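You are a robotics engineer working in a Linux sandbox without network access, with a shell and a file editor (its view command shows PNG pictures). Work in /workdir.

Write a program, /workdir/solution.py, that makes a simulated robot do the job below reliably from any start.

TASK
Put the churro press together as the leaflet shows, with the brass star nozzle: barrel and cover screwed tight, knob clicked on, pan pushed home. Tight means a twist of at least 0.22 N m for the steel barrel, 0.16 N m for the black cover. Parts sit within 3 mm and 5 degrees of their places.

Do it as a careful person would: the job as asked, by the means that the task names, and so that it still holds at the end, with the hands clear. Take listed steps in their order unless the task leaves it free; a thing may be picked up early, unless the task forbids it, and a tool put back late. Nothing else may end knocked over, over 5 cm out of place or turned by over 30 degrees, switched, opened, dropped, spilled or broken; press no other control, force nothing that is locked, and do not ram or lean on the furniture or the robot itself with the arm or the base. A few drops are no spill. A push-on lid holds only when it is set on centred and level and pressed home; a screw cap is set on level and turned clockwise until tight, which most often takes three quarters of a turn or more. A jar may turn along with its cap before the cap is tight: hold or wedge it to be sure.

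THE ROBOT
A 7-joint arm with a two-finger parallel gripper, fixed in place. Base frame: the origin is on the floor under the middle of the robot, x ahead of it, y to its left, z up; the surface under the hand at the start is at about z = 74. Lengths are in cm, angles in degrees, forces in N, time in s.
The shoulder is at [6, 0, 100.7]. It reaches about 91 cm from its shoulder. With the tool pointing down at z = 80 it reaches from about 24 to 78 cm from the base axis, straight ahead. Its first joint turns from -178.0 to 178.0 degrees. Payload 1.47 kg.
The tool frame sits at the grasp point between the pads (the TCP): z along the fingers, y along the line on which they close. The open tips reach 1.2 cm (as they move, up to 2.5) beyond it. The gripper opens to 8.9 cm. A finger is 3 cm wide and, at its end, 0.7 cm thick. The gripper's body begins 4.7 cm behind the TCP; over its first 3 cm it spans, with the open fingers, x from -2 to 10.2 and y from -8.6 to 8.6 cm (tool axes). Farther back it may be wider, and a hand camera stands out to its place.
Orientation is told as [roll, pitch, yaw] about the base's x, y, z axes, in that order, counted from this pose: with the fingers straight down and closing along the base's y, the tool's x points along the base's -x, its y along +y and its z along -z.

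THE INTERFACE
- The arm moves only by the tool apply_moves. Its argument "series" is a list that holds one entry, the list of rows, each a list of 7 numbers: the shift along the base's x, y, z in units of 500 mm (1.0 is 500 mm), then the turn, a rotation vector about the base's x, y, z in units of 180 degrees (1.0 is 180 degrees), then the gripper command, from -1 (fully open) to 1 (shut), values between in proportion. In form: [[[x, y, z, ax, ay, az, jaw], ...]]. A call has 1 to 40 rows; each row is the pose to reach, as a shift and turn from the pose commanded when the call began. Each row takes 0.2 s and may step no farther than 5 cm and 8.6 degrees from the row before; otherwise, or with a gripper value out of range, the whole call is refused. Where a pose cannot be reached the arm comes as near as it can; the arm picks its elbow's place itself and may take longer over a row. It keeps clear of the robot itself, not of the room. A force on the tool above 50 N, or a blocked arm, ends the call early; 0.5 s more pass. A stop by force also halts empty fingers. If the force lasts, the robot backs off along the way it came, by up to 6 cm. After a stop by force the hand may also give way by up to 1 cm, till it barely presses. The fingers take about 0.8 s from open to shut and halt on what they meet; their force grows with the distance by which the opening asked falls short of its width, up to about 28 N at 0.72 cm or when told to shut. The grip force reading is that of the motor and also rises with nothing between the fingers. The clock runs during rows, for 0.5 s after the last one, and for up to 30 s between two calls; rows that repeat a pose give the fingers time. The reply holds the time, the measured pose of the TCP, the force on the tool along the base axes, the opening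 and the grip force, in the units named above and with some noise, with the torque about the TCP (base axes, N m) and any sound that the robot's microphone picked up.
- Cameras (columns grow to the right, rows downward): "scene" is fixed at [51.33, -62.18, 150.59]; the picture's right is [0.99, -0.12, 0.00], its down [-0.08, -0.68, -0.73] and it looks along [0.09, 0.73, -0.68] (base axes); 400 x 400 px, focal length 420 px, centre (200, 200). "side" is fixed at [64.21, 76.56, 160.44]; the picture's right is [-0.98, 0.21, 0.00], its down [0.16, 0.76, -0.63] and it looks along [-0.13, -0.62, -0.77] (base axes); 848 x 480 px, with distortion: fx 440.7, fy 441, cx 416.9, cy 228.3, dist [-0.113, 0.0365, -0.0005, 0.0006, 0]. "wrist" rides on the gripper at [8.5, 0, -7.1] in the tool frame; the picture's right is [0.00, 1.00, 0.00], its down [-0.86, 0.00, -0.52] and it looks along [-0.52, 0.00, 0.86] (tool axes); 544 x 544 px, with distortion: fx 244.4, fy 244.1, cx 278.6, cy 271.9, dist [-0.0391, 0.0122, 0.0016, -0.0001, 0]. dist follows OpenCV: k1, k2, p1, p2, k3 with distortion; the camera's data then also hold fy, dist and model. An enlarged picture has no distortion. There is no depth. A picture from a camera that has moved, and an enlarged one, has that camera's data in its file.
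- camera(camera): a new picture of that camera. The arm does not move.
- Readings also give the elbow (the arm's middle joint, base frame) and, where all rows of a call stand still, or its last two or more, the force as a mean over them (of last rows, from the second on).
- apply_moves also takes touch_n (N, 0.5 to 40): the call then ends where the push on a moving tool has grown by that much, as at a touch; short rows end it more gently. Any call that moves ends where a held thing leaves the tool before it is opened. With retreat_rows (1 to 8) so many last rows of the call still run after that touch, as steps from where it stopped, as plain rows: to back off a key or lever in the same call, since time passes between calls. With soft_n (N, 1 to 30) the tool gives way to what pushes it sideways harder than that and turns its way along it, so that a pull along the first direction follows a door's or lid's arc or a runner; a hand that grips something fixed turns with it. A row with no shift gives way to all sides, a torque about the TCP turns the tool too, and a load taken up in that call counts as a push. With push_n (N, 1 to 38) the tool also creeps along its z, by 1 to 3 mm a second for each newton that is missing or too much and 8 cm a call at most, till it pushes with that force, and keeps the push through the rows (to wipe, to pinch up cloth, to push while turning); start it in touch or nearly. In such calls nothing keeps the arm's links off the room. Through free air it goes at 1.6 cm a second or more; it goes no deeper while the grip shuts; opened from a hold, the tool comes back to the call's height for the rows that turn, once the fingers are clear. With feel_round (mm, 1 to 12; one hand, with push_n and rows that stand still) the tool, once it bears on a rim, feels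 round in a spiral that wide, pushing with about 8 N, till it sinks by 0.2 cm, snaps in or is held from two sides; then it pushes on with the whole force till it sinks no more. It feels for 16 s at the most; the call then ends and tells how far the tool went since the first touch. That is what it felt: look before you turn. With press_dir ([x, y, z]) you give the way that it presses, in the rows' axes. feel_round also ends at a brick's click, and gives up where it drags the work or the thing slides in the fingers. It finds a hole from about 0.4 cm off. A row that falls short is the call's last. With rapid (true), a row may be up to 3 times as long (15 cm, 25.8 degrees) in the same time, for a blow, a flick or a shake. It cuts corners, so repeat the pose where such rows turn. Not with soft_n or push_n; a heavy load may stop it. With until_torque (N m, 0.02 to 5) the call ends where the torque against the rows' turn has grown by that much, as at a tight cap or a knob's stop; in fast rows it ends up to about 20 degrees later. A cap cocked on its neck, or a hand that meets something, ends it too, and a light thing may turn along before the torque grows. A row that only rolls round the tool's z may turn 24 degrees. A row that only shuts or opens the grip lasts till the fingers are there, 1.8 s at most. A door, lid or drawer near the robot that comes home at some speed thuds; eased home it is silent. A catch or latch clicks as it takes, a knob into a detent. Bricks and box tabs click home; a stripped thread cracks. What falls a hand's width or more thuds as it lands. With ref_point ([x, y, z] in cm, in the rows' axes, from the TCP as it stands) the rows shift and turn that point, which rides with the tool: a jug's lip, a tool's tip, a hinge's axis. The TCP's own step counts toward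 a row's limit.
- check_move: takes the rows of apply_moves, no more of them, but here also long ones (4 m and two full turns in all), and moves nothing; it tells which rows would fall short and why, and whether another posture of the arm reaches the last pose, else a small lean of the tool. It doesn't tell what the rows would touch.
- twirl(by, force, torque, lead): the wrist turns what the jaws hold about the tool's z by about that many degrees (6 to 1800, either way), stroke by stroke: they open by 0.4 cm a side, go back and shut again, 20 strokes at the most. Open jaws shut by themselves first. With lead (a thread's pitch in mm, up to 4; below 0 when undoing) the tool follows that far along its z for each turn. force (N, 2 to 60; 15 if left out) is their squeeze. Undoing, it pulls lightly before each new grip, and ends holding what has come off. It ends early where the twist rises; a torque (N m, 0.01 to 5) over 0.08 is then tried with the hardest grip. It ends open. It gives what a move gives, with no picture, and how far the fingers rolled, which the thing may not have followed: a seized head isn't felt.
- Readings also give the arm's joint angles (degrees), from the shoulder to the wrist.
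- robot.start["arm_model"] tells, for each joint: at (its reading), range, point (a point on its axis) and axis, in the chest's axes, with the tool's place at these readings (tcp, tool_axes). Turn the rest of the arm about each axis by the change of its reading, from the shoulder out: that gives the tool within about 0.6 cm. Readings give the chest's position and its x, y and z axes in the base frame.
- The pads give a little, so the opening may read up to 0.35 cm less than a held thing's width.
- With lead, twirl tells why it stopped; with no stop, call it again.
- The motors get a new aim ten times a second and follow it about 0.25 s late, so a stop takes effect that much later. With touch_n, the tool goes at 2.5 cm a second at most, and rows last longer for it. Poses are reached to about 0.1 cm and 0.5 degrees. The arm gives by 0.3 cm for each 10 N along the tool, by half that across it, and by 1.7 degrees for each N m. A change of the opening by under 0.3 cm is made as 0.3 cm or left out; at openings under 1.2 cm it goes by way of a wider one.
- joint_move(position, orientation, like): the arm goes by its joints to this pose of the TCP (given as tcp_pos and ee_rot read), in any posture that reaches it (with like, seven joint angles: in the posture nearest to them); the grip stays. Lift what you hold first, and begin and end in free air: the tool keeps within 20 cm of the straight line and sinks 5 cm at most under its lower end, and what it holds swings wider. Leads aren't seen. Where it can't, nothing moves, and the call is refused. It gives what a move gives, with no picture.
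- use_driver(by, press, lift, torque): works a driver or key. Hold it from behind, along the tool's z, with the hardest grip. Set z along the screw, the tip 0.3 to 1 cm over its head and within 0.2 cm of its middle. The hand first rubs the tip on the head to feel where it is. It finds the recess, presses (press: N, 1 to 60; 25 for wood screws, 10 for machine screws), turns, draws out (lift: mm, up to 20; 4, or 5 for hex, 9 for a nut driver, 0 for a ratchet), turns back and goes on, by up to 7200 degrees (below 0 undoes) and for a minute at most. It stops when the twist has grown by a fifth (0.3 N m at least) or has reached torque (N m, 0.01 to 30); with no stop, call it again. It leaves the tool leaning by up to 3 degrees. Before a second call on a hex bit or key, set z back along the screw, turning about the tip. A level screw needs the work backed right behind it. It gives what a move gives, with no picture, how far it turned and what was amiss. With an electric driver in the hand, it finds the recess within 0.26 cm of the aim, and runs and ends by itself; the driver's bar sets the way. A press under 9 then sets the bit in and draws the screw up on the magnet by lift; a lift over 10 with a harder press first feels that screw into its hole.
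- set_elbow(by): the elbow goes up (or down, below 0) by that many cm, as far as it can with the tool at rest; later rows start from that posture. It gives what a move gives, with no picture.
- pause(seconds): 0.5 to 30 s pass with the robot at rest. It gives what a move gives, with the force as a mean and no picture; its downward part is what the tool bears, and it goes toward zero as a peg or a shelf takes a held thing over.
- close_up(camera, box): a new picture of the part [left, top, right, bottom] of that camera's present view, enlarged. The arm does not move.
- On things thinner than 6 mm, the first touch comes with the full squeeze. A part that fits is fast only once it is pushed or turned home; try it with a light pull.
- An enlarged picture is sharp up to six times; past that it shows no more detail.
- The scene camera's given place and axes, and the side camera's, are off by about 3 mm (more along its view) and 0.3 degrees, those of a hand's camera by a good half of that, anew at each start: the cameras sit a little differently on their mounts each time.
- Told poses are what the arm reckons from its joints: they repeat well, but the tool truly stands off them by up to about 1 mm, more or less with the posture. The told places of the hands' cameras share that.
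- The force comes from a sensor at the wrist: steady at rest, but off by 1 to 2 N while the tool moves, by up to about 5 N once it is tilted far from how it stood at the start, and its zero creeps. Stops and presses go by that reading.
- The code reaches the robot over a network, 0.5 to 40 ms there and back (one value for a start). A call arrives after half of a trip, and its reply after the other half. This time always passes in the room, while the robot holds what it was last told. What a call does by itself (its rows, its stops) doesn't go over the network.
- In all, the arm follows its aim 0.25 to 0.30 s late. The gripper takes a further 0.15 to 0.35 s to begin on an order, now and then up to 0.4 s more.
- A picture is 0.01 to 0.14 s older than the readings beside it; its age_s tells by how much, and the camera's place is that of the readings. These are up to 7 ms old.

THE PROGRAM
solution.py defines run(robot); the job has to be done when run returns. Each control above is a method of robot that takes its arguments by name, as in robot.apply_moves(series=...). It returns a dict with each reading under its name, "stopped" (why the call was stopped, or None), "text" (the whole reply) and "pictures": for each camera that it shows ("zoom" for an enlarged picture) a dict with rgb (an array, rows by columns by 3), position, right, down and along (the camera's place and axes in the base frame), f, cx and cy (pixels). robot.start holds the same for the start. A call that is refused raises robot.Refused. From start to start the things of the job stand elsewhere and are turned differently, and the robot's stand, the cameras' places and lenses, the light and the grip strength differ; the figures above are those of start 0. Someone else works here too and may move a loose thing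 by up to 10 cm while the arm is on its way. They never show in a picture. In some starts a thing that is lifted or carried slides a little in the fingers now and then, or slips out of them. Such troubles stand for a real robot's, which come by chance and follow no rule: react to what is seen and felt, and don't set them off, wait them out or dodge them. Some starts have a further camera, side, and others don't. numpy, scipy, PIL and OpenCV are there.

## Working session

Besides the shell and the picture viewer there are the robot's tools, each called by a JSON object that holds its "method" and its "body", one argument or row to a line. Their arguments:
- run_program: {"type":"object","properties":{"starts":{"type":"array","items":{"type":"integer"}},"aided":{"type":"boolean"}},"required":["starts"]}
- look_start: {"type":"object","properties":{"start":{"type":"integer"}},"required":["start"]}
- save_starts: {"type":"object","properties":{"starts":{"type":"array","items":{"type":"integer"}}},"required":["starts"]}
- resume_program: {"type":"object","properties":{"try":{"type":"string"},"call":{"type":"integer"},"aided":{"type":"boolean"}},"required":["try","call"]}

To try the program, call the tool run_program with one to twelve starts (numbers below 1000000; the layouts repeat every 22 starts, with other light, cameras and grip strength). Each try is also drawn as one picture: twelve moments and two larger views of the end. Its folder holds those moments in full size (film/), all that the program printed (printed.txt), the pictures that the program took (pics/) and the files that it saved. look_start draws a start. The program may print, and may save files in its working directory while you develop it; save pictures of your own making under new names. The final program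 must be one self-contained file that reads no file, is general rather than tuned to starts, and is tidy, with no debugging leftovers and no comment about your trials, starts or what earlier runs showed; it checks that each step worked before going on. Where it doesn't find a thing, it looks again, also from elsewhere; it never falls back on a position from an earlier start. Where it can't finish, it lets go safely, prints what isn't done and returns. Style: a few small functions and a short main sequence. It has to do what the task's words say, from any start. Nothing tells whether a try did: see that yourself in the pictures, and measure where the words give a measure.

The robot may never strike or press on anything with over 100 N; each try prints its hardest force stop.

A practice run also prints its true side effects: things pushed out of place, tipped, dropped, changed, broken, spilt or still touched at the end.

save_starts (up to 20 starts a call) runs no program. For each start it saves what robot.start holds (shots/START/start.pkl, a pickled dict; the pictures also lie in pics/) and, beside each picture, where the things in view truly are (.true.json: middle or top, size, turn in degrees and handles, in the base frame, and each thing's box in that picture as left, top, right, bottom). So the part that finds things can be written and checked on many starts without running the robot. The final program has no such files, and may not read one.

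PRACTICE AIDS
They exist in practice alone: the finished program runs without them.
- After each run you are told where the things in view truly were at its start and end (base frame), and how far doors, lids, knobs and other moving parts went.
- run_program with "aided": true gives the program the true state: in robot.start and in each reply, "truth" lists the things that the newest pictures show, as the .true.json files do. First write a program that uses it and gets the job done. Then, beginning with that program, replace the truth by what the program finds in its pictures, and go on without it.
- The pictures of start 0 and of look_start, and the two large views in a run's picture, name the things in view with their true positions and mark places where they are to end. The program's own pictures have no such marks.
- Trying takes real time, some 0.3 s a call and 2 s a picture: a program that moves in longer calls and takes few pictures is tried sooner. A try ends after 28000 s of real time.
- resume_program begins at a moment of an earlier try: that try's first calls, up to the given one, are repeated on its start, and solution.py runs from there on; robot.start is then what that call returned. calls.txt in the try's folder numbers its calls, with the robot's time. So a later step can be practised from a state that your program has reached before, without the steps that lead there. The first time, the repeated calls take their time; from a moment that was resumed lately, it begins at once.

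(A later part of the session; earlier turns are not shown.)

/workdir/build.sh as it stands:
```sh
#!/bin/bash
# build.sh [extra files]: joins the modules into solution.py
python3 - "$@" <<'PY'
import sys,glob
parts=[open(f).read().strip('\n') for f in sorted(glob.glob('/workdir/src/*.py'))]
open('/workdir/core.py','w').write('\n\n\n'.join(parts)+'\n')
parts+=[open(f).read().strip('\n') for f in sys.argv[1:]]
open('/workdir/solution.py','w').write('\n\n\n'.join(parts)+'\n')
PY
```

```bash
cd /workdir && cat src/e_scene.py src/f_plan.py
```

```text
# ---------------------------------------------------------------- what is where

OVERVIEWS = [(50, 32), (72, 7), (50, -18)]
MORE_OVERVIEWS = [(68, -25), (68, 38), (42, 5), (58, 10), (42, -30), (42, 45)]
FAINT, FAIR = 0.18, 0.28  # scores of a match
ROUGH, SURE, EXACT = 0.62, 0.78, 0.86  # agreements of a fit
SLIDE = 4.5  # how far a part may slide in the fingers


class Scene:
    """The things as last seen, and the looking that keeps them up to date."""

    def __init__(self, arm):
        self.arm = arm
        self.mount_error, self.white, self.view = np.eye(4), None, None
        self.table = self.stand = self.leaflet = None
        self.loose, self.fitted = {}, {}
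        self.held = self.in_hand = self.plan = None
        self.handled, self.shunned = set(), []

    def placed(self, but=()):
        """Every known thing that is not in the hand, as (pose, blocks)."""
        things = {**self.loose, **self.fitted}
        placed = [(pose, SHAPES[name].blocks) for name, pose in things.items() if name not in but]
        if self.stand is not None:
            pieces = {"stand": (self.stand, STAND), "plate": (self.stand @ shift(PLATE_MIDDLE), PLATE.blocks)}
            placed += [piece for name, piece in pieces.items() if name not in but]
        if self.leaflet is not None:
            placed.append((self.leaflet, LEAFLET))
        return placed

    def hand(self):
        return [(self.arm.pose, PALM + finger_blocks(self.arm.gap))]

    def screens(self, name):
        """What may hide a thing from the camera."""
        held = [(self.arm.pose @ self.in_hand, SHAPES[self.held].blocks)] if self.held not in (None, name) else []
        return self.hand() + held + self.placed((name,))

    def level_at(self, point):
        if self.stand is not None:
            x, y, _ = carry(inverse(self.stand), point)
            if abs(x - PLATE_MIDDLE) < 9 and abs(y) < 7:
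                return TABLE + PLATE_TOP
        return TABLE

    def laid_flat(self, name, pose):
        """The nearest pose in which a thing lies flat on the table or the plate, and how far that is."""
        shape, middle = SHAPES[name], carry(pose, SHAPES[name].middle)
        lean = min(shape.leans, key=lambda lean: abs(lean - tilt(pose)))
        flat = turn(unit(np.cross(UP, pose[:3, 2])), lean - tilt(pose)) @ shift(*-middle) @ pose
        flat = shift(*middle[:2], self.level_at(middle) - shape.lowest(flat)) @ flat
        return flat, np.linalg.norm(carry(flat - pose, shape.skin), axis=1).max()

    def inside_table(self, point):
        return cv2.pointPolygonTest(self.table, (float(point[0]), float(point[1])), True)

    def picture(self):
        picture = self.arm.ask("camera", camera="wrist")["pictures"]["wrist"]
        view = View.of(picture, self.mount_error, self.white)
        if self.white is None:
            self.white = view.white = table_colour(view)
        return view

    def close_up(self, name, points, margin):
        """An enlarged picture of a thing, that holds some points."""
        pixels = self.arm.wrist_pixels(np.vstack([points + margin * way for way in (X, -X, Y, -Y)]))
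        size = self.arm.picture_size
        half = np.clip(np.ptp(pixels, axis=0).max() / 2, size / 12, size / 2)
        middle = np.clip((pixels.min(0) + pixels.max(0)) / 2, half, size - half)
        picture = self.arm.ask("close_up", camera="wrist", box=[int(value) for value in (*middle - half, *middle + half)])
        self.view = View.of(picture["pictures"]["zoom"], self.mount_error, self.white).behind(self.screens(name))
        return self.view

    def measure(self, name, shape, pose, doubt, reach=1.0, axes=np.eye(3)):
        """Fit a shape that is within the reach of a pose to a close-up; gives (agreement, pose)."""
        view = self.close_up(name, carry(pose, shape.skin), reach)
        coarse = view.reduced(carry(pose, shape.middle), 40 / shape.span ** 0.5)
        matched = match(coarse, shape, pose, reach)[1]
        guesses = refine([coarse], shape, matched, doubt, 0.3, axes)[1], matched, pose
        return best(refine([view], shape, guess, doubt, 0.1, axes) for guess in guesses)

    def measure_slid(self):
        """Fit the held part, which may have slid down between the pads and swung there; gives (agreement, pose)."""
        shape, tool = SHAPES[self.held], self.arm.pose
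        pose, down = tool @ self.in_hand, unit(tool[2, 1] * tool[:3, 1] - UP)
        view = self.close_up(self.held, np.vstack([carry(pose, shape.skin) + slide * down for slide in (0, SLIDE)]), 0.5)
        coarse = view.reduced(carry(pose, shape.middle), 40 / shape.span ** 0.5)
        guesses = [shift(*slide * down) @ about(tool[:3, 3], turn(tool[:3, 1], swing)) @ pose
                   for slide in np.arange(0, SLIDE, 0.4) for swing in range(-20, 21, 10)]
        guesses = foremost([match(coarse, shape, guess, 0.3) for guess in guesses], 5)
        guesses = [refine([coarse], shape, guess, IN_HAND, 0.4, tool[:3, :3])[1] for guess in guesses]
        return best(refine([view], shape, guess, IN_HAND, 0.1, tool[:3, :3]) for guess in guesses)

    def inspect(self, name, pose):
        """Tell from a close-up how a thing lies flat near a pose; gives (score, pose)."""
        shape, middle = SHAPES[name], carry(pose, SHAPES[name].middle)
        view = self.close_up(name, carry(pose, shape.skin), 2.5)
        coarse = view.reduced(middle, 30 / shape.span ** 0.5)
        agreement, pose = refine([view], shape, detect(coarse, shape, middle, self.level_at)[1], LEVEL, 0.2)
        return agreement * shape.clarity * match(coarse, shape, pose, 0.2)[0] * self.has_room(name, pose), pose

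    def has_room(self, name, pose):
        """Whether a thing could lie flat in a pose, being neither in nor on top of another thing."""
        points = carry(pose, SHAPES[name].skin)
        points[:, 2] = SHAPES[name].lowest(pose) + 0.9
        return np.mean(Solids(FURNITURE + self.placed((name,))).distance(points) < -0.05) < 0.3

    def search(self, view, name, anywhere=False):
        """Guesses, as (score, pose), of where a thing lies in an overview: apart from the known things, or anywhere."""
        shape, others = SHAPES[name], view.hand + self.placed((name,))
        allowed = table_mask(view) & ~view.covered(view.hand if anywhere else others)
        guesses = [detect(view.behind(others), shape, spot, self.level_at) for spot in likely_spots(view, shape, allowed, 4)]
        guesses = [(score * (1 if self.has_room(name, pose) else 0.5 * anywhere), pose) for score, pose in guesses]
        return sorted((guess for guess in guesses if guess[0]), key=lambda guess: -guess[0])[:2]

    def take_stock(self, views, names):
        """Find things in some overviews; the surest claims its place first."""
        guesses = {name: self.best_guess(views, name) for name in names}
        while guesses:
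            name = max(guesses, key=lambda key: guesses[key][0])
            score, pose = guesses.pop(name)
            if score < FAIR:
                return
            self.loose[name] = pose
            taken = Solids([(pose, SHAPES[name].blocks)])
            for other, (_, guess) in guesses.items():
                if guess is not None and taken.distance(carry(guess, SHAPES[other].skin)).min() < 0:
                    guesses[other] = self.best_guess(views, other)

    def best_guess(self, views, name):
        guesses = [pose for view in views for _, pose in self.search(view, name)]
        return best((self.support(views, name, pose) or 0.0, pose) for pose in guesses)

    def support(self, views, name, pose):
        """How well the overviews that show a pose bear it out; None if none shows it."""
        views = [view.behind(view.hand + self.placed((name,))) for view in views]
        scores = [match(view, SHAPES[name], pose, 0.6)[0] for view in views if view.outline(SHAPES[name], pose)[3] > 0.6]
        return np.mean(scores) if scores else None

    def refresh(self, view):
        """Look for the things that are missing, or that an overview does not show where they were."""
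        doubted = {name: pose for name, pose in self.loose.items() if (self.support([view], name, pose) or 1) < FAINT}
        self.loose = {name: pose for name, pose in self.loose.items() if name not in doubted}
        self.take_stock([view], [name for name in SHAPES if name not in (*self.loose, *self.fitted)])
        self.loose |= {name: pose for name, pose in doubted.items() if name not in self.loose and self.has_room(name, pose)}

    def overview(self):
        view = self.picture().behind(self.hand())
        view.hand = self.hand()
        return view

    def find_fixtures(self, views):
        """Find the stand, the table and the leaflet in some overviews; tells whether the stand was there."""
        found = []
        for view in views:
            for spot in likely_spots(view, PLATE, table_mask(view), 2):
                score, plate = detect(view, PLATE, spot, lambda _: TABLE)
                for yaw in (0, 180):
                    stand = shift(*plate[:2, 3], TABLE) @ turn(UP, heading(plate[:, 0]) + yaw) @ shift(-PLATE_MIDDLE)
                    found.append((score * match(view, BOSS, stand @ shift(z=BOSS_TOP - BOSS.height), 0.8)[0], stand))
        if best(found)[0] < FAIR ** 2:
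            return False
        self.stand = best(found)[1]
        self.table = cv2.convexHull(np.float32(np.vstack([view.on_level(table_corners(view), TABLE)[:, :2] for view in views])))
        score, foot = best(leaflet_foot(view) for view in views)
        self.leaflet = foot @ turn(Y, LEAFLET_LEAN) if score > 0.15 else None
        return True
# ---------------------------------------------------------------- planning

PAD_POINTS = list(itertools.product((0, -0.5, 0.5, -1, 1), (1.5, 0.95, 0.7, 0.45, 0.25)))
LINK_RADIUS = 4.6
HOVER = 4.0  # over the table, before a part is set down
PUSH = 5.0  # how far a part is pushed that cannot be taken


@dataclass(frozen=True)
class Plan:
    """Take a part from the start pose to the goal pose, with the tool at the hold in the part's own frame."""
    cost: float
    hold: np.ndarray = None
    opening: float = 0.0
    start: np.ndarray = None
    goal: np.ndarray = None
    final: bool = False


@cache
def holds(name):
    """The ways to hold a part, as (cost, hold, opening), the firmest first."""
    part, shape, found = PARTS[name], SHAPES[name], []
    surface = np.vstack([shape.faces, *(corner[0] for corner in shape.corners)])
    for (rank, grip), lean, (aside, depth) in itertools.product(enumerate(part.grips), part.leans, PAD_POINTS):
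        hold = shift(*grip) @ tool_axes(0, lean) @ shift(-aside, 0, depth - tip_reach(part.width))
        if Solids([(hold, PALM + finger_blocks(part.width + 0.3))]).room(surface) > 0.03:
            cost = 0.1 * rank + 0.6 * abs(aside) + 0.7 / depth
            found += [(cost, hold, part.width + 1.6), (cost + 0.8, hold, part.width + 0.8)]
    return sorted(found, key=lambda way: way[0])


class Site:
    """A pose of a part, and how well the hand can work there."""

    def __init__(self, scene, name, poses, final=False):
        part, self.kinematics, self.shunned = PARTS[name], scene.arm.kinematics, scene.shunned
        self.width, self.poses, self.steepest = part.width, np.array(poses), 55 if final else 85
        self.before = shift(*approach(scene, name)) if final else shift(z=HOVER)
        supports = ("plate", "stand", *scene.fitted) if final else ("plate",) * (scene.level_at(poses[0][:3, 3]) > TABLE)
        self.solids = Solids(FURNITURE + scene.placed((name,)))
        self.neighbours = Solids([(shift(z=-1000), PLATE.blocks)] + scene.placed((name, *supports)))

    def cheapest(self, hold, opening, bound):
        """The cheapest of the poses for a hold, as (cost, pose), if one costs less than the bound."""
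        tools, choice = self.poses @ hold, None
        costs = self.rough_costs(tools, opening, bound)
        for index in np.argsort(costs):
            if costs[index] >= bound:
                break
            if (cost := costs[index] + self.closer_cost(tools[index], opening, bound - costs[index])) < bound:
                bound, choice = cost, self.poses[index]
        return bound, choice

    def rough_costs(self, tools, opening, bound):
        slack = np.minimum(self.kinematics.slack(self.before @ tools), self.kinematics.slack(tools))
        lean = np.degrees(np.arccos(np.clip(-tools[:, 2, 2], -1, 1)))
        outward = (unit(np.cross(tools[:, :3, 1], -UP)) * unit(tools[:, :3, 3] * [1, 1, 0])).sum(1)
        costs = (lean / 35) ** 2 + (tools[:, 2, 1] / 0.2) ** 2 + 0.4 * (1 - outward) + 0.5 / np.maximum(slack, 0.1)
        costs += 5 * np.minimum(unit(CAMERA) @ tools[:, 2, :3].T - 0.3, 0) ** 2
        for tool in self.shunned:
            costs += 1.5 * (np.abs(tools - tool) < [0.4, 0.4, 0.4, 2]).all((1, 2))
        costs[(slack < 0.4) | (lean > self.steepest) | (costs > bound)] = np.inf
        fair = np.flatnonzero(np.isfinite(costs))
        if len(fair):
            tips = [(x, side * (gap / 2 + out), tip_reach(gap), 1) for gap, out in ((self.width, 0), (opening, 0.7))
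                    for side in (-1, 1) for x in (-PAD, 0, PAD)]
            points = (tools[fair] @ np.transpose(tips)).transpose(0, 2, 1)[..., :3].reshape(-1, 3)
            costs[fair[self.solids.distance(points).reshape(len(fair), -1).min(1) < 0.11]] = np.inf
        return costs

    def closer_cost(self, tool, opening, bound):
        fingers, cost = carry(tool, finger_skin(opening)), 0.0
        for solids, points, least, ample in ((self.neighbours, fingers, 0.2, 1.5), (self.solids, fingers, 0.11, 0.11),
                                             (self.solids, carry(tool, HAND_SKIN), 0.4, 2.5)):
            room = min(solids.room(points - back * tool[:3, 2], ample) for back in (0, 3, 6))
            cost += 0.7 / max(room, least) - 0.7 / ample
            if room < least or cost > bound:
                return np.inf
        postures = [self.kinematics.solve(pose) for pose in (tool, self.before @ tool)]
        if any(joints is None for joints in postures) or np.abs(postures[0] - postures[1]).max() > 45:
            return np.inf
        if self.solids.room(self.kinematics.links(postures[0])[1], 10) < LINK_RADIUS + 1:
            return np.inf
        return cost + max(((joints[3:] / [160, 120, 110, 160]) ** [24, 2, 4, 6]).sum() + np.exp(-(joints[5] / 12) ** 2)
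                          for joints in postures)


def approach(scene, name):
    """From a part's place to where it is held just before it goes in."""
    return 0.3 * UP - PAN_RUN * scene.stand[:3, 0] if name == "pan" else (PARTS[name].entry - PARTS[name].seat + 0.3) * UP


def spun(name, pose, rolls=(0,)):
    """The poses in which a part looks the same, also tipped up over either side."""
    shape = SHAPES[name]
    tipped = [about((0, -np.sign(roll) * (shape.radius + shape.core[1]), 0), turn(X, roll)) for roll in rolls]
    return [pose @ turn(UP, yaw) @ tip for yaw in range(0, 360, 15 if shape.round else 180) for tip in tipped]


def free_spot(scene, name, near):
    """A place on the table within easy reach, well away from other things."""
    spots = np.array([(x, y, TABLE + 1) for x in range(38, 64, 2) for y in range(-40, 45, 2)
                      if 42 < np.hypot(x, y) < 64 and scene.inside_table((x, y)) > 5 + SHAPES[name].span])
    if not len(spots):
        raise Setback("no free spot on the table")
    room = np.minimum(Solids(scene.placed((name,))).distance(spots), 8 + SHAPES[name].span)
    way = np.linalg.norm(spots - near[:3, 3], axis=1) + np.linalg.norm(spots - scene.stand[:3, 3], axis=1)
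    return spots[np.argmax(room - 0.04 * way - 0.2 * np.abs(np.hypot(*spots.T[:2]) - 54)), :2]


def handy_poses(name, spot, lean):
    """Poses on a spot from which a part is easy to take again: the pan endwise, no part with its top far away."""
    yaws = (-15, 0, 15, 165, 180, 195) if name == "pan" else range(75, 286, 15) if lean % 180 else range(0, 360, 15)
    level = TABLE + 0.9 * (lean in PARTS[name].halfway)
    return [SHAPES[name].resting(*spot, level, lean, heading(spot) + yaw) @ turn(UP, roll)
            for yaw in yaws for roll in ((0, 180) if lean % 180 else (0,))]


def on_press(scene, name, height):
    return scene.stand @ shift(PAN_HOME if name == "pan" else 0, 0, height)


def make_plan(scene, name, detour):
    """The best next move of a part: to its place, or at the cost of a detour to where and how it is easier to take.

    With no cost for a detour, the part is only to be moved aside. Where it cannot be taken, the plan has no hold.
    """
    part, shape, lying = PARTS[name], SHAPES[name], scene.loose[name]
    spot, plan = free_spot(scene, name, lying), Plan(detour + 45)
    goals = [(0, spun(name, on_press(scene, name, part.seat)), True)] if detour else []
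    goals += [(detour + 12 * np.ceil(lean / 100) + lean / 30, handy_poses(name, spot, lean), False)
              for lean in (*shape.leans, *part.halfway) if lean < tilt(lying) + 20]
    for extra, poses, final in goals:
        source = Site(scene, name, spun(name, lying, (0,) if final else part.rolls))
        target = Site(scene, name, poses, final)
        for cost, hold, opening in holds(name):
            if extra + cost > plan.cost:
                break
            if final and part.twist and np.abs(hold[:2, 2:]).max() > 0.01:
                continue
            left = plan.cost - extra - cost
            if np.isfinite(target.rough_costs(target.poses @ hold, opening, left)).any():
                taking, start = source.cheapest(hold, opening, left)
                putting, goal = target.cheapest(hold, opening, left - taking) if start is not None else (0, None)
                if goal is not None:
                    plan = Plan(extra + cost + taking + putting, hold, opening, start, goal, final)
    return plan


def finger_behind(body, point, way, axes):
    """The pose in which the shut fingers reach down to a point's level, just short of a body that lies ahead."""
    fingers = carry(axes, finger_skin(0.0))
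    tool = shift(*point - fingers[fingers[:, 2] < fingers[:, 2].min() + 0.05].mean(0)) @ axes
    for back in np.arange(0, 12, 0.4):
        if body.room(carry(tool, finger_skin(0.0)) - back * way) > 0.6:
            return shift(*-back * way) @ tool if back else None
    return None


def make_push(scene, name):
    """Poses of the tool between which its shut fingers push a part to where it has more room or is easier to reach."""
    shape, lying, choices = SHAPES[name], scene.loose[name], []
    site, body, points = Site(scene, name, [lying]), Solids([(lying, shape.blocks)]), carry(lying, shape.skin)
    site.width, foot = 0.0, np.r_[carry(lying, shape.middle)[:2], shape.lowest(lying)]
    for yaw in range(0, 360, 30):
        way, aside = turn(UP, yaw)[:3, :2].T
        rooms = [site.neighbours.room(points + step * way) for step in np.linspace(0, PUSH, 5)]
        if min(rooms) > min(rooms[0] - 0.2, 0.3):
            gain = rooms[-1] + np.subtract(*(abs(np.hypot(*(foot + step * way)[:2]) - 55) / 2 for step in (0, PUSH)))
            choices += [(abs(off) + height - 2 * gain + (lean / 35) ** 2, foot + off * shape.span * aside + height * UP,
                         way, tool_axes(turned, lean))
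                        for off in (0, -0.6, 0.6) for height in (0.3, 0.9) for turned in range(0, 360, 45) for lean in (0, 30, 55)]
    bound, push = np.inf, None
    for cost, point, way, axes in sorted(choices, key=lambda choice: choice[0]):
        if cost < bound and (start := finger_behind(body, point, way, axes)) is not None:
            tools = np.array([shift(*step * way) @ start for step in (0, PUSH / 2, PUSH)])
            cost += site.rough_costs(tools, 0.0, 20).max()
            if cost < bound and (cost := cost + max(site.closer_cost(tool, 0.0, 20) for tool in tools)) < bound:
                bound, push = cost, tools[::2]
    return push


def hemmed_in(scene, name):
    """Whether the press, as it will stand when a part's turn comes, leaves no good way to take that part."""
    earlier, later = list(itertools.takewhile(lambda other: other != name, PARTS)), copy.copy(scene)
    if name not in scene.loose or distance(scene.loose[name], scene.stand) > 18:
        return False
    later.fitted = {other: on_press(scene, other, PARTS[other].home) for other in earlier}
    later.loose = {other: pose for other, pose in scene.loose.items() if other not in earlier}
    return make_plan(later, name, 0).cost > make_plan(scene, name, 0).cost + 3
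```

```bash
cd /workdir && cat src/g_moves.py src/h_hands.py
```

```text
# ---------------------------------------------------------------- moving about

STRAY = 10  # how far a loose thing may have been moved unseen
SIDES = [(0, 22), (0, -22), (60, 22), (-60, 22), (60, -22), (-60, -22), (0, -40), (140, 50), (-140, 50), (90, 45), (-90, 45)]


def raised(kinematics, tool, height):
    """The tool's pose at no less than a height, drawn in as far as the reach demands."""
    tool = shift(z=max(0, height - tool[2, 3])) @ tool
    while height > TABLE and kinematics.slack(tool) < 1:
        tool = shift(*-unit(tool[:3, 3] * [1, 1, 0])) @ tool
    return tool


def straightened(kinematics, start, end, splits):
    """Postures from one to another, with more in between that keep the tool on an even course."""
    if not splits:
        return [start, end]
    poses = np.array([kinematics.forward(joints)[0] for joints in (start, end, (start + end) / 2)])
    first, last, middle = Rotation.from_matrix(poses[:, :3, :3]).as_quat()
    wanted = (poses[0] + poses[1]) / 2
    wanted[:2, 3] = unit(unit(poses[:2, :2, 3]).sum(0)) * np.hypot(*poses[:2, :2, 3].T).mean()
    wanted[:3, :3] = Rotation.from_quat(first * np.sign(first @ middle) + last * np.sign(last @ middle)).as_matrix()
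    if (half := kinematics.solve(wanted, (start + end) / 2)) is None:
        return [start, end]
    return straightened(kinematics, start, half, splits - 1) + straightened(kinematics, half, end, splits - 1)[1:]


def way_is_clear(scene, postures, solids, least, ample):
    """Whether hand, load and arm keep their distance along some postures; near the ends less will do."""
    arm, rooms, places = scene.arm, [], []
    points = np.vstack([HAND_SKIN, finger_skin(round(arm.gap, 1))] +
                       ([carry(scene.in_hand, SHAPES[scene.held].skin)] if scene.held else []))
    for start, end in zip(postures, postures[1:]):
        for joints in np.linspace(start, end, 3 + int(np.abs(end - start).max() / 3)):
            tool, balls = arm.kinematics.links(joints)
            rooms.append(min(solids.room(carry(tool, points)), solids.room(balls, 10) - LINK_RADIUS))
            places.append(tool[:3, 3])
            if rooms[-1] < least:
                return False
    needs = [0.7 * rooms[i] - 0.1 + 0.15 * np.linalg.norm(np.array(places) - places[i], axis=1) for i in (0, -1)]
    return (rooms >= np.minimum(np.minimum(*needs), ample)).all()


def clear_leg(scene, start, end, *room):
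    ways = (straightened(scene.arm.kinematics, start, end, splits) for splits in range(3))
    return next((way[1:] for way in ways if way_is_clear(scene, way, *room)), None)


def maybe_taken(scene):
    """The room that loose parts may take up by now: anywhere near where they were seen, or anywhere at all."""
    unseen = max([3] + [SHAPES[name].height for name in PARTS if name not in (*scene.loose, *scene.fitted, scene.held)])
    placed = [(shift(z=unseen) @ pose, blocks) for pose, blocks in FURNITURE]
    for name in PARTS.keys() & scene.loose.keys():
        x, y, z = carry(scene.loose[name], SHAPES[name].skin).T
        placed.append((shift(x.mean(), y.mean()), [drum(STRAY + np.hypot(np.ptp(x), np.ptp(y)) / 2, TABLE, z.max())]))
    return placed


def route(scene, tool, ample=3.5):
    """Postures that lead to a pose, no higher than it takes to clear what is in between."""
    arm, kinematics = scene.arm, scene.arm.kinematics
    near = Solids(FURNITURE + scene.placed()), -2, 0.6 * ample
    far = Solids(maybe_taken(scene) + scene.placed()), 0.5, ample
    if (goal := kinematics.solve(tool)) is None:
        return None
    for height in (TABLE, *range(82, 125, 3)):
        up, over = raised(kinematics, arm.pose, height), raised(kinematics, tool, height)
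        way = [arm.joints, arm.joints if distance(up, arm.pose) < 0.01 else kinematics.solve(up, arm.joints),
               kinematics.solve(over, goal), goal]
        if any(joints is None for joints in way):
            continue
        legs = zip(way, way[1:], (near, far if distance(up, over) > 10 else near, near))
        legs = [clear_leg(scene, start, end, *room) for start, end, room in legs if np.abs(end - start).max() > 0.1]
        if all(legs):
            return sum(legs, []) or [goal]
    return route(scene, tool, ample - 1.2) if ample > 2 else None


def travel(scene, tool):
    if (postures := route(scene, tool)) is None:
        raise Setback("no clear way for the arm")
    scene.arm.follow(postures)


def viewpoint(point, far, yaw, slant=0.0):
    """The tool's pose with the camera that far from a point, looking down at it and back by the slant."""
    axes = tool_axes(yaw, CAMERA_LEAN - slant)
    return shift(*point + far * carry(axes @ turn(Y, -CAMERA_LEAN), -UP)) @ axes @ shift(*-CAMERA)


def each_view(scene, tools):
    """Go to each of some poses of the tool in turn, leaving out those that the arm has no room for or no way to."""
    for tool in tools:
        postures = route(scene, tool) if np.hypot(*tool[:2, 3]) > 30 else None
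        if postures is not None and way_is_clear(scene, postures[-1:] * 2, Solids(FURNITURE + scene.placed()), 2, 0):
            scene.arm.follow(postures)
            yield tool


def overviews(scene, places):
    tools = [viewpoint(np.array([x, y, TABLE]), 42, heading([x - 6, y])) for x, y in places]
    return (scene.overview() for _ in each_view(scene, tools))


def sides(scene, name, point, far):
    """Go to poses from which the camera sees a thing from different sides, the least hidden first."""
    tools = [viewpoint(point, far, heading(point) + aside, slant) for aside, slant in SIDES]
    others, around = Solids(scene.placed((name,))), point + 0.6 * SHAPES[name].radius * np.array([X, -X, Y, -Y, UP])
    return each_view(scene, sorted(tools, key=lambda tool: others.hide(around, carry(tool, CAMERA)).sum()))


def survey(scene):
    """Find the stand, the leaflet and the loose things, looking from more places while one is missing."""
    views, names = [], [name for name in SHAPES if name not in scene.fitted]
    for places in (OVERVIEWS, MORE_OVERVIEWS[:3], MORE_OVERVIEWS[3:]):
        views += overviews(scene, places)
        if scene.stand is not None or scene.find_fixtures(views):
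            scene.loose = {}
            scene.take_stock(views, names)
            if len(scene.loose) == len(names):
                return
    if scene.stand is None:
        raise Setback("the stand is nowhere to be seen")


def confirm(scene, name):
    """Look at a part and its neighbours from close by; tells whether it lies flat about where it is thought to."""
    known = scene.loose[name]
    for _ in itertools.islice(sides(scene, name, carry(known, SHAPES[name].middle), 30), 2):
        scene.refresh(scene.overview())
        score, pose = scene.inspect(name, scene.loose.get(name, known))
        if score > FAIR:
            scene.loose[name] = pose
            return True
    return False


def study(scene, name, spot):
    """Tell how a part lies near a spot, from close-ups from three sides; gives (score, pose)."""
    views = []
    for _ in itertools.islice(sides(scene, name, spot, 30), 3):
        if not views:
            scene.arm.grip(FULL_GAP)
            scene.refresh(scene.overview())
        views.append(scene.close_up(name, spot[None], SHAPES[name].span + 3))
    return recognise(views, SHAPES[name], spot) if len(views) > 1 else (0.0, None)


def clues(scene, name):
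    """Spots where a part may lie, the likelier first."""
    shape, faint = SHAPES[name], []
    press = carry(scene.stand, [(0, 0, PARTS[name].seat + shape.height / 2), (0, 0, 2), (0, -3.5, 7.5), (0, 3.5, 7.5)])
    last = scene.arm.pose[:3, 3]
    if name in scene.loose:
        yield (last := carry(scene.loose[name], shape.middle))
    if np.hypot(*(last - press[0])[:2]) < 3:
        yield press[0]
    for view in overviews(scene, sorted(OVERVIEWS + MORE_OVERVIEWS, key=lambda place: np.hypot(*(place - last[:2])))):
        for anywhere in (False, True):
            guesses = [(score, carry(pose, shape.middle)) for score, pose in scene.search(view, name, anywhere)]
            yield from (spot for score, spot in guesses if score > FAIR)
            faint += guesses
    yield from press
    yield from foremost(faint, 12)


def locate(scene, name):
    """Make sure where and how a part lies; search the table and the press for it if need be."""
    if name in scene.loose and name not in scene.handled and confirm(scene, name):
        return
    tried, found = [], []
    for spot in clues(scene, name):
        if all(np.linalg.norm(spot - other) > 1.5 for other in tried):
            tried.append(spot)
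            found.append(study(scene, name, spot))
            if best(found)[0] > FAIR:
                break
    score, pose = best(found)
    if score < 0.75 * FAIR:
        scene.loose = {}
        raise Setback(f"the {name} is nowhere to be seen")
    flat, off = scene.laid_flat(name, pose)
    scene.loose[name] = flat if off < 0.3 else shift(z=max(0, TABLE - SHAPES[name].lowest(pose))) @ pose


def calibrate(scene):
    """Find how the camera sits on its mount, and where the boss is, from views of the boss from near and far."""
    boss, rows, sights = scene.stand @ shift(z=BOSS_TOP), [0.25 * np.eye(8)[2:]], [np.zeros(6)]
    point, bearing = boss[:3, 3], heading(boss[:, 3])
    near = [shift(*point) @ tool_axes(bearing + yaw) @ shift(x, y, -5) for yaw, x, y in ((-80, -5, 2), (0, 0, 0), (80, -5, -2))]
    for _ in each_view(scene, near + [viewpoint(point, 30, bearing + 50, 22), viewpoint(point, 30, bearing, -22)]):
        agreement, seen = scene.measure("stand", BORE, boss, FREE)
        if agreement > EXACT:
            axes, ray = scene.view.camera[:3, :3], seen[:3, 3] - scene.view.eye
            weights = np.eye(3) - (1 - 4 / np.linalg.norm(ray)) * np.outer(unit(ray), unit(ray))
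            rows.append(weights @ np.c_[np.eye(3)[:, :2], -axes, -np.radians(np.cross(axes.T, ray).T)])
            sights.append(weights @ (seen[:3, 3] - point[2] * UP))
    if len(sights) < 5:
        scene.stand = None
        raise Setback("the boss is not clear to see")
    fit = np.linalg.lstsq(np.vstack(rows), np.hstack(sights), rcond=None)[0]
    scene.stand[:2, 3] = fit[:2]
    scene.mount_error = scene.mount_error @ shift(*fit[2:5]) @ turn(fit[5:])
# ---------------------------------------------------------------- taking and putting

def back_off(arm, by=4.0):
    goal = arm.pose @ shift(z=-by)
    if not arm.slide(goal):
        arm.slide(goal)


def held_pose(scene):
    return scene.arm.pose @ scene.in_hand


def bring(scene, pose, **options):
    """Take the held part straight to a pose; tells whether nothing stopped it."""
    free = scene.arm.slide(pose @ inverse(scene.in_hand), **options)
    if "left the tool" in scene.arm.reading["text"]:
        raise Setback(f"the {scene.held} has slipped out")
    return free


def unscrew(arm):
    """Undo the held part until it is off its thread."""
    for _ in range(3):
        if "come off" in arm.call("twirl", by=-1440, lead=-10 * THREAD_PITCH)["text"]:
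            return
    arm.grip(0)


def lift(scene):
    """Draw the held part off the table, off the press or from under it."""
    part, pose = PARTS[scene.held], inverse(scene.stand) @ held_pose(scene)
    (x, y, z), points = pose[:3, 3], carry(pose, SHAPES[scene.held].skin)
    under = points[(np.abs(points) < [3.8, 4.0, 5.0]).all(1)]
    ways = [0.2 * UP - (under[:, 0].max() + 5) * scene.stand[:3, 0], 3 * UP] if len(under) else [3 * UP]
    if np.hypot(x, y) < 2 and z > 4.5:
        if part.twist and z < part.seat + 0.25:
            unscrew(scene.arm)
        ways = [max(part.entry + 1 - z, 1) * UP]
    if not all(bring(scene, shift(*way) @ held_pose(scene), pace=0.5, touch_n=15) for way in ways):
        raise Setback(f"the {scene.held} is caught")


def pinpoint(scene, name):
    """Measure a loose part from close by, until two looks agree."""
    for _ in range(3):
        before = scene.loose[name]
        agreement, pose = scene.measure(name, SHAPES[name], before, LEVEL if scene.laid_flat(name, before)[1] < 0.03 else ASKEW)
        if agreement < ROUGH:
            break
        scene.loose[name] = pose
        if distance(before, pose) < 0.4:
            return
    raise Setback(f"the {name} is not where it was")


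def take(scene, name, plan):
    """Look once more from close by, grip the part and lift it."""
    arm, part = scene.arm, PARTS[name]
    scene.plan, grasp = plan, inverse(scene.loose[name]) @ plan.start @ plan.hold
    scene.handled.add(name)
    arm.grip(plan.opening)
    depth = min(tip_reach(part.width) - carry(inverse(plan.hold), SHAPES[name].skin)[:, 2].min(), 5)
    travel(scene, plan.start @ plan.hold @ shift(z=-depth - 2.5))
    pinpoint(scene, name)
    tool = scene.loose[name] @ grasp
    if not all(arm.slide(tool @ shift(z=-back), touch_n=5) for back in (depth + 0.7, 0.5, 0)) and distance(arm.pose, tool) > 0.3:
        back_off(arm)
        raise Setback(f"the fingers met something at the {name}")
    arm.grip(0)
    if abs(arm.gap - part.width) > 0.5:
        arm.grip(plan.opening)
        back_off(arm)
        raise Setback(f"the fingers missed the {name}")
    del scene.loose[name]
    scene.held, scene.in_hand = name, shift(*carry(inverse(arm.pose), tool[:3, 3]) * [1, 0, 1]) @ inverse(plan.hold)
    lift(scene)


def nudge(scene, name):
    """Push a part that cannot be taken where it lies."""
    arm, push = scene.arm, make_push(scene, name)
    if push is None:
        scene.loose = {}
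        raise Setback(f"no way to get at the {name}")
    start, end = push
    scene.handled.add(name)
    scene.shunned.append(start)
    arm.grip(0)
    travel(scene, start @ shift(z=-5))
    if arm.slide(start, pace=0.5, touch_n=4):
        arm.slide(end, pace=0.3, touch_n=8)
        scene.loose[name] = shift(*0.8 * (arm.pose - start)[:3, 3]) @ scene.loose[name]
    back_off(arm, 5)


def see_hold(scene):
    """See how the held part sits in the fingers; tells whether that is plain."""
    name, tool = scene.held, scene.arm.pose
    agreement, pose = scene.measure(name, SHAPES[name], held_pose(scene), IN_HAND, 0.5, tool[:3, :3])
    if agreement < 0.92 and (slid := scene.measure_slid())[0] > agreement + 0.05:
        agreement, pose = slid
    if agreement > SURE:
        scene.in_hand = inverse(tool) @ pose
    return agreement > SURE


def check_hold(scene):
    """Make sure of the held part, and make up for it if it has slid."""
    meant = held_pose(scene)
    if abs(scene.arm.gap - PARTS[scene.held].width) > 0.5 or not see_hold(scene):
        raise Setback(f"the {scene.held} has slipped")
    if distance(meant, held_pose(scene)) > 0.5:
        bring(scene, meant, touch_n=6)


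def let_go(scene):
    opening = max(scene.plan.opening, min(scene.arm.gap + 0.8, FULL_GAP))
    depth = tip_reach(opening) - carry(scene.in_hand, SHAPES[scene.held].skin)[:, 2].min()
    scene.arm.grip(opening)
    scene.held = None
    back_off(scene.arm, min(depth, 5) + 2)


def lower(scene, goal):
    """Lower the held part until it bears on the table, and leave it there."""
    name = scene.held
    if bring(scene, shift(z=0.8) @ goal, pace=0.5, touch_n=4):
        bring(scene, shift(z=-1.5) @ goal, pace=0.15, touch_n=3)
    let_go(scene)
    scene.loose[name] = goal


def set_down(scene, goal):
    travel(scene, shift(z=HOVER) @ goal @ inverse(scene.in_hand))
    check_hold(scene)
    lower(scene, goal)


def put_back(scene):
    """Put the held part down the way up that it lay before, however it may have slid in the fingers."""
    see_hold(scene)
    lift(scene)
    spot, before = free_spot(scene, scene.held, scene.arm.pose), scene.plan.start
    way_up = turn(UP, heading(spot) - heading(before[:, 3])) @ before
    way_up = shift(*-carry(way_up, SHAPES[scene.held].middle)) @ way_up
    goal = shift(*spot, TABLE - SHAPES[scene.held].lowest(way_up)) @ way_up
    travel(scene, shift(z=6) @ goal @ inverse(scene.in_hand))
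    lower(scene, goal)


def free_hand(scene):
    """After a setback: get rid of what is still held, and keep in mind which grasp it was."""
    if scene.plan:
        scene.shunned += [scene.plan.start @ scene.plan.hold, scene.plan.goal @ scene.plan.hold]
    for way in (put_back, put_back, let_go):
        if scene.arm.call("pause", seconds=1.5)["finger_gap"] < 0.3 or not scene.held:
            break
        try:
            way(scene)
        except Setback as trouble:
            print(f"Setback: {trouble}.")
    scene.held = scene.plan = None
```

```bash
cd /workdir && cat src/i_steps.py x_log.py lg.sh mm.py
```

```text
# ---------------------------------------------------------------- fitting

def line_up(scene, goal):
    """Hold the part just over its place, going by pictures of both from the same posture; gives the place."""
    part, (mate, shape, height) = PARTS[scene.held], PARTS[scene.held].mate
    over = shift(z=part.entry - part.seat + 2) @ goal @ inverse(scene.in_hand)
    back = SHAPES[scene.held].radius + 3.3 if SHAPES[scene.held].height > SLIDE else 4
    travel(scene, raised(scene.arm.kinematics, shift(*-back * unit(np.cross(over[:3, 1], -UP))) @ over, over[2, 3]))
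    check_hold(scene)
    agreement, seen = scene.measure(mate, shape, {"stand": scene.stand, **scene.fitted}[mate] @ shift(z=height), LEVEL, 0.5)
    if agreement < EXACT:
        if mate in ("nozzle", "gasket"):
            scene.loose[mate] = scene.fitted.pop(mate)
        raise Setback(f"the {mate} is not clear to see")
    goal = shift(*seen[:2, 3] - goal[:2, 3]) @ goal
    for above in (1.0, 0.4, 0.3):
        bring(scene, shift(z=part.entry - part.seat + above) @ goal, pace=1.5, touch_n=6)
    return goal


def set_on(scene, goal):
    """Lower the held part onto the press, feeling round where it is caught."""
    name = scene.held
    for _ in range(4):
        place = line_up(scene, goal)
        bring(scene, shift(z=-0.6) @ place, pace=0.2, touch_n=4)
        for allowed in (-1 if PARTS[name].twist else 0.12, 0.25):
            if held_pose(scene)[2, 3] > goal[2, 3] + allowed:
                scene.arm.push_down(6, 3, feel_round=3)
        if held_pose(scene)[2, 3] > goal[2, 3] + 0.25:
            see_hold(scene)
        x, y, z = (held_pose(scene) - place)[:3, 3]
        if z < 0.25 and np.hypot(x, y) < 0.35 and scene.arm.gap > 0.3:
            return
        lift(scene)
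    raise Setback(f"the {name} does not go on")


def grip_anew(scene):
    """Let the held part stand on the press, and take it as planned if it has slid."""
    arm, plan = scene.arm, scene.plan
    tool = shift(*held_pose(scene)[:2, 3] - plan.goal[:2, 3]) @ plan.goal @ plan.hold
    if distance(tool, arm.pose) > 0.45 or np.linalg.norm(turn_between(tool, arm.pose)) > 3:
        arm.grip(plan.opening)
        arm.slide(tool, pace=0.5, touch_n=5)
        arm.grip(0)
        scene.in_hand = inverse(arm.pose) @ tool @ inverse(plan.hold)


def screw_down(scene):
    """Turn the held part until it is tight; one that is tight too soon sits cocked."""
    rolled = 0
    for _ in range(3):
        reply = scene.arm.call("twirl", by=720, torque=PARTS[scene.held].twist, lead=10 * THREAD_PITCH)
        rolled += reply["fingers rolled"]
        if "rose to the torque" in reply["text"]:
            if rolled > 540:
                return
            break
    scene.arm.grip(0)
    raise Setback(f"the {scene.held} does not take the thread")


def press(scene, name, gap, axes, is_home):
    """Push a part down with the finger tips, harder and harder until it is home; one that stands too high is left."""
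    arm, home = scene.arm, False
    tool = shift(*on_press(scene, name, PARTS[name].home + SHAPES[name].height)[:3, 3]) @ axes @ shift(z=-tip_reach(gap))
    arm.slide(shift(z=2.5) @ tool)
    arm.grip(gap)
    arm.slide(tool, pace=0.15, touch_n=3)
    for force in (10, 20, 30, 38):
        if not home and arm.pose[2, 3] < tool[2, 3] + 0.95:
            arm.push_down(force, 10)
            home = is_home(arm.pose[2, 3] - tool[2, 3])
    back_off(arm, 3)
    arm.grip(6)
    if not home:
        raise Setback(f"the {name} does not go home")


def slide_in(scene, goal):
    """Run the held pan between the rails, trying to either side if it meets them, and push it up to the stop."""
    ahead, aside = scene.stand[:3, :2].T
    before = shift(*approach(scene, "pan")) @ goal
    travel(scene, shift(*3 * UP - 2 * ahead) @ before @ inverse(scene.in_hand))
    check_hold(scene)
    bring(scene, shift(z=0.3) @ before, touch_n=5)
    bring(scene, shift(z=-1) @ before, pace=0.1, touch_n=2)
    before[2, 3] = held_pose(scene)[2, 3] + 0.2
    for offset in sorted(np.linspace(-0.44, 0.44, 9), key=abs):
        for run, pace, force in ((0.3, 0.3, 8), (0.5, 0.3, 8), (1.6, 0.06, 3)):
            free = bring(scene, shift(*offset * aside + run * ahead) @ before, pace=pace, touch_n=force)
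        if free and bring(scene, shift(*(PAN_RUN - 2.2) * ahead) @ held_pose(scene), pace=0.2, touch_n=8):
            break
    else:
        raise Setback("the pan does not go between the rails")
    bring(scene, shift(z=-0.8) @ held_pose(scene), pace=0.1, touch_n=2)
    for force in (5, 12):
        stopped = not bring(scene, shift(*1.5 * ahead) @ held_pose(scene), pace=0.1, touch_n=force)
        if stopped and (goal - held_pose(scene))[:3, 3] @ ahead < 0.35 and held_pose(scene)[2, 3] < before[2, 3] + 0.05:
            return
    raise Setback("the pan does not go home")


def sits_home(scene, name, pose):
    return distance(pose, on_press(scene, name, PARTS[name].home)) < 0.27 and tilt(pose) < 3.5


def check_place(scene, name):
    """See that a part sits in its place, from other sides too if it is not plain, and count it as fitted."""
    home = scene.loose[name] = on_press(scene, name, PARTS[name].home)
    for _ in itertools.chain([None], itertools.islice(sides(scene, name, carry(home, SHAPES[name].middle), 25), 4)):
        agreement, seen = scene.measure(name, SHAPES[name], home, ASKEW, 0.5)
        if agreement > EXACT and sits_home(scene, name, seen):
            scene.fitted[name] = scene.loose.pop(name)
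            return
    raise Setback(f"the {name} is not in its place")


def fit(scene, plan):
    """Put the held part in its place and make it fast."""
    arm, name = scene.arm, scene.held
    arm.clicked = False
    (slide_in if name == "pan" else set_on)(scene, plan.goal)
    if PARTS[name].twist:
        grip_anew(scene)
        screw_down(scene)
    scene.loose[name] = held_pose(scene)
    let_go(scene)
    if name == "gasket":
        press(scene, name, 3.8, tool_axes(heading(np.cross(arm.pose[:3, 1], -UP))), lambda left: left < 0.15)
    if name == "knob":
        press(scene, name, 0.0, shift(*-arm.pose[:3, 3]) @ arm.pose, lambda left: arm.clicked)
    check_place(scene, name)


# ---------------------------------------------------------------- the job

TRIES = 15  # moves for one part; a search in vain uses up a third of them


def move(scene, name, detour):
    """Take a part once: to its place if that can be done, else to a better spot on the table."""
    if not scene.loose:
        survey(scene)
    locate(scene, name)
    if name in ("nozzle", "gasket") and sits_home(scene, name, scene.loose[name]):
        check_place(scene, name)
    elif (plan := make_plan(scene, name, detour)).hold is None:
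        nudge(scene, name)
    else:
        take(scene, name, plan)
        if plan.final:
            fit(scene, plan)
        else:
            set_down(scene, plan.goal)


def attempt(scene, step, *arguments):
    """Run a step; tells whether it worked, and leaves the hand free if not."""
    try:
        step(scene, *arguments)
        return True
    except Setback as trouble:
        print(f"Setback: {trouble}.")
        free_hand(scene)
        return False


def assemble(scene):
    """Fit the parts in their order, first moving aside any that the growing press would hem in."""
    if not any(attempt(scene, survey) and attempt(scene, calibrate) for _ in range(3)):
        return
    tries = dict.fromkeys(PARTS, 0)
    while (name := next((name for name in PARTS if name not in scene.fitted), None)) and tries[name] < TRIES:
        for other in PARTS:
            if not tries[name] and other != name and hemmed_in(scene, other):
                attempt(scene, move, other, 0)
        attempt(scene, move, name, 6 + 2 * tries[name])
        tries[name] += 1 if scene.loose else TRIES / 3


def run(robot):
    scene = Scene(Arm(robot))
    try:
        assemble(scene)
        next(overviews(scene, OVERVIEWS), None)
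    except Setback as trouble:
        print(f"Stopped: {trouble}.")
    left = [name for name in PARTS if name not in scene.fitted]
    print(f"Not done: {', '.join(left)}." if left else "The churro press is put together.")
import pickle, time, os
np.set_printoptions(suppress=True,precision=2,linewidth=200)
_call=Arm.call; _N=[0]
def _log(*a): print(f"[{_N[0]}]",*a,flush=True)
_ask=Arm.ask
def ask(self,control,**k):
    _N[0]+=1
    try: return _ask(self,control,**k)
    except Setback as e:
        _log('REFUSED',control,k,self.joints,e); raise
Arm.ask=ask
def call(self,control,**k):
    r=_call(self,control,**k)
    if control=='joint_move' and np.abs(np.array(k['like'])-r['joint angles']).max()>8: _log('POSTURE',np.array(k['like']),np.array(r['joint angles']))
    opts={a:b for a,b in k.items() if a not in('series','position','orientation','like')}
    if opts=={'seconds':1.0}: return r
    if opts or r['stopped'] or (control=='apply_moves' and not np.any(np.array(k['series'][0])[:,:6])):
        extra=[l for l in r['text'].split('\n') if not l.startswith(('time','tcp_pos','ee_rot','ft_','mean force','finger_gap','gripper_force','joint','elbow','chest'))]
        _log(control[:5],opts,np.array(r['tcp_pos']),'F',np.array(r['ft_force']),'T',np.array(r['ft_torque']),'gap',r['finger_gap'],r['gripper_force'],' | '.join(e[:170].replace('the force on the tool changed by as much as was asked; the commanded pose now lies on the row\'s line, as far along as the tool got','TOUCH') for e in extra))
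    return r
Arm.call=call
def _bgr(view): return np.ascontiguousarray(np.uint8(np.clip(view.image[:,:,::-1],0,255)))
def _draw(im,view,shape,pose,solids,col):
    for u in view.outline(shape,pose)[1]: cv2.circle(im,tuple(np.int32(u*16)),20,col,-1,cv2.LINE_AA,4)
_measure=Scene.measure
def measure(self,name,shape,pose,doubt,reach=1.0,axes=np.eye(3)):
    a,p=_measure(self,name,shape,pose,doubt,reach,axes)
    m=shape.middle; d=axes.T@(carry(p,m)-carry(pose,m))
    _log('  measure',name,'held' if name==self.held else '',f"{a:.2f}",'at',p[:3,3],'d',d,'turn',axes.T@turn_between(pose,p))
    im=_bgr(self.view); _draw(im,self.view,shape,p,None,(0,255,0))
    cv2.imwrite(f"m{_N[0]:03d}_{name.replace(' ','_')}.jpg",im)
    v=self.view
    pickle.dump(dict(image=np.uint8(v.image),camera=v.camera,focal=v.focal,centre=v.centre,white=v.white,name=name,guess=pose,fit=p,doubt=doubt,reach=reach,axes=axes,state=_state(self)),open(f"m{_N[0]:03d}.pkl",'wb'))
    return a,p
Scene.measure=measure
_slid=Scene.measure_slid
def measure_slid(self):
    a,p=_slid(self); shape=SHAPES[self.held]; tool=self.arm.pose; was=tool@self.in_hand; m=shape.middle
    _log('  SLID?',self.held,f"{a:.2f}",'d',tool[:3,:3].T@(carry(p,m)-carry(was,m)),'turn',tool[:3,:3].T@turn_between(was,p))
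    im=_bgr(self.view); _draw(im,self.view,shape,p,None,(0,255,0)); cv2.imwrite(f"m{_N[0]:03d}_slid.jpg",im)
    return a,p
Scene.measure_slid=measure_slid
def _state(s): return dict({k:getattr(s,k) for k in('mount_error','white','stand','leaflet','table','loose','fitted','held','in_hand','shunned','handled')},pose=s.arm.pose,gap=s.arm.gap,jaw=s.arm.jaw,joints=s.arm.joints)
def mark(s,label):
    _log('==',label,'t',s.arm.reading['time']); pickle.dump(_state(s),open(f"s{_N[0]:03d}.pkl",'wb'))
def restore(robot,path,first):
    st=pickle.load(open(path,'rb')); now=robot.start
    class R: start=pickle.load(open(f'/workdir/shots/{first}/start.pkl','rb'))
    arm=Arm(R); arm.robot=robot; arm.jaw=st.pop('jaw'); st.pop("pose"); st.pop("gap"); st.pop("joints",0)
    arm.call('pause',seconds=0.5)
    s=Scene(arm); s.__dict__.update(st); return s
def describe(p):
    a,b=p.start@p.hold,p.goal@p.hold
    f=lambda t:f"lean {tilt(t@FINGERS_DOWN):.0f} cam {heading(np.cross(t[:3,1],-UP)):.0f}"
    return f"cost {p.cost:.1f} final {p.final} from {p.start[:3,3]} tilt {tilt(p.start):.0f} pick[{f(a)}] put[{f(b)}] goal {p.goal[:3,3]} tcp {p.hold[:3,3]} open {p.opening:.1f}"
_plan=make_plan
def make_plan(scene,name,*a,**k):
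    p=_plan(scene,name,*a,**k)
    if a[0]: _log('PLAN',name,describe(p) if p.hold is not None else 'NONE')
    return p

_inspect=Scene.inspect
def inspect(self,name,pose):
    a,p=_inspect(self,name,pose); shape=SHAPES[name]
    _log('  inspect',name,f"{a:.2f}",'mid',carry(p,shape.middle),f"tilt {tilt(p):.0f}",'moved',carry(p,shape.middle)-carry(pose,shape.middle),f"was {tilt(pose):.0f}")
    im=_bgr(self.view); _draw(im,self.view,shape,p,None,(0,255,0)); cv2.imwrite(f"i{_N[0]:03d}_{name}.jpg",im); v=self.view
    pickle.dump(dict(image=np.uint8(v.image),camera=v.camera,focal=v.focal,centre=v.centre,white=v.white,name=name,guess=pose,fit=p,state=_state(self)),open(f"i{_N[0]:03d}.pkl",'wb'))
    return a,p
Scene.inspect=inspect
_recognise=recognise; _S=[None]
def recognise(views,shape,spot):
    a,p=_recognise(views,shape,spot); name=[n for n in SHAPES if SHAPES[n] is shape][0]; s=_S[0]
    _log('  STUDY',name,f"{a:.2f}",'spot',spot,'mid',carry(p,shape.middle),f"tilt {tilt(p):.0f} low {shape.lowest(p)-TABLE:.2f} off {s.laid_flat(name,p)[1]:.2f} views {len(views)}")
    ims=[]
    for v in views:
        im=_bgr(v); _draw(im,v,shape,p,None,(0,255,0)); ims.append(cv2.resize(im,(500,500)))
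    cv2.imwrite(f"r{_N[0]:03d}_{name}.jpg",np.hstack(ims))
    pickle.dump(dict(name=name,spot=spot,fit=p,state=_state(s),views=[dict(image=np.uint8(v.image),camera=v.camera,focal=v.focal,centre=v.centre,white=v.white,screens=v.screens and v.screens.__dict__) for v in views]),open(f"r{_N[0]:03d}.pkl",'wb'))
    return a,p
_search=Scene.search
def search(self,view,name,anywhere=False):
    g=_search(self,view,name,anywhere)
    if name in self.handled: _log('  search',name,anywhere,[(round(float(a),2),*map(float,carry(p,SHAPES[name].middle)[:2].round(0))) for a,p in g])
    return g
Scene.search=search
_stock=Scene.take_stock
def take_stock(self,views,names):
    _stock(self,views,names)
    if names: _log('STOCK',{n:(*map(float,carry(self.loose[n],SHAPES[n].middle)[:2].round(1)),round(tilt(self.loose[n])),round(float(self.support(views,n,self.loose[n]) or 0),2)) if n in self.loose else None for n in names})
Scene.take_stock=take_stock
_over=Scene.overview
def overview(self):
    v=_over(self)
    pickle.dump(dict(image=np.uint8(v.image),camera=v.camera,focal=v.focal,centre=v.centre,white=v.white,name='',state=_state(self)),open(f"o{_N[0]:03d}.pkl",'wb'))
    return v
Scene.overview=overview
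_push=make_push
def make_push(scene,name):
    p=_push(scene,name); _log('PUSH',name,None if p is None else (p[0][:3,3],p[1][:3,3],round(tilt(p[0]@FINGERS_DOWN)),round(heading(np.cross(p[0][:3,1],-UP))))); return p
def _wrap(fn):
    f=globals()[fn]
    def g(scene,*a,**k):
        _S[0]=scene
        if fn in('move','fit'): mark(scene,f"{fn} {a[0] if fn=='move' else scene.held} cpu {time.process_time():.0f}")
        r=f(scene,*a,**k)
        if fn=='calibrate': _log('CAL',scene.mount_error[:3,3],turn_between(np.eye(4),scene.mount_error),scene.stand[:3,3],round(heading(scene.stand[:,0]),2),'leaflet',None if scene.leaflet is None else scene.leaflet[:2,3])
        if fn in('set_on','screw_down','slide_in'): _log(' ',fn,'foot',carry(inverse(scene.stand),held_pose(scene)[:3,3]))
        return r
    globals()[fn]=g
for _f in('move','fit','calibrate','set_on','screw_down','slide_in'): _wrap(_f)
_lines=[]
import builtins
def print(*a,**k):
    s=' '.join(map(str,a))
    with open('log.txt','a') as f: f.write((s if s.startswith('[') else f'[{_N[0]}] !! {s}')+'\n')
    if not s.startswith('['): builtins.print(f'[{_N[0]}]',s,flush=True)
#!/bin/bash
# lg.sh run [from to]: compact log
awk -v a=${2:-0} -v b=${3:-99999} '{n=substr($1,2)+0} n>=a&&n<=b' runs/$1/log.txt | grep -v "apply {} .*[0-9] $\|apply {'touch_n': [56]}.*[0-9] $" | sed -e "s/ T \[[^]]*\]//; s/'press_dir': \[0, 0, -1\]//; s/; the commanded pose.*//; s/it sank and bears again, or is held from two sides/SANK/; s/the tool went since the first touch/went/; s/stopped in row [0-9]*: //; s/  */ /g; s/stopped: the twist at the wrist rose to the torque asked for/TIGHT/; s/turn \[-\?0\. -\?0\. *[-0-9.]* *\]//" | cut -c1-175
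import sys,glob,cv2,numpy as np
ims=[]
for a in sys.argv[1:]:
    if ':' in a: r,s,n=a.split(':')
    else: n=a
    for f in sorted(glob.glob(f'/workdir/runs/{r}_start{s}/[mir]{int(n):03d}_*.jpg')):
        im=cv2.imread(f)
        for k in range(round(im.shape[1]/im.shape[0])):
            t=cv2.resize(im[:,k*im.shape[0]:(k+1)*im.shape[0]],(400,400),interpolation=cv2.INTER_AREA); cv2.putText(t,f'{s}:{n}',(5,25),0,0.8,(0,255,255),2); ims.append(t)
c=3 if len(ims)>4 or len(ims)==3 else min(2,len(ims))
while len(ims)%c: ims.append(ims[0]*0)
cv2.imwrite('/workdir/v/a.png',np.vstack([np.hstack(ims[i:i+c]) for i in range(0,len(ims),c)]))
```

```bash
cd /workdir && ./build.sh x_log.py && python3 -c "import solution"
```

```text
(no output)
```

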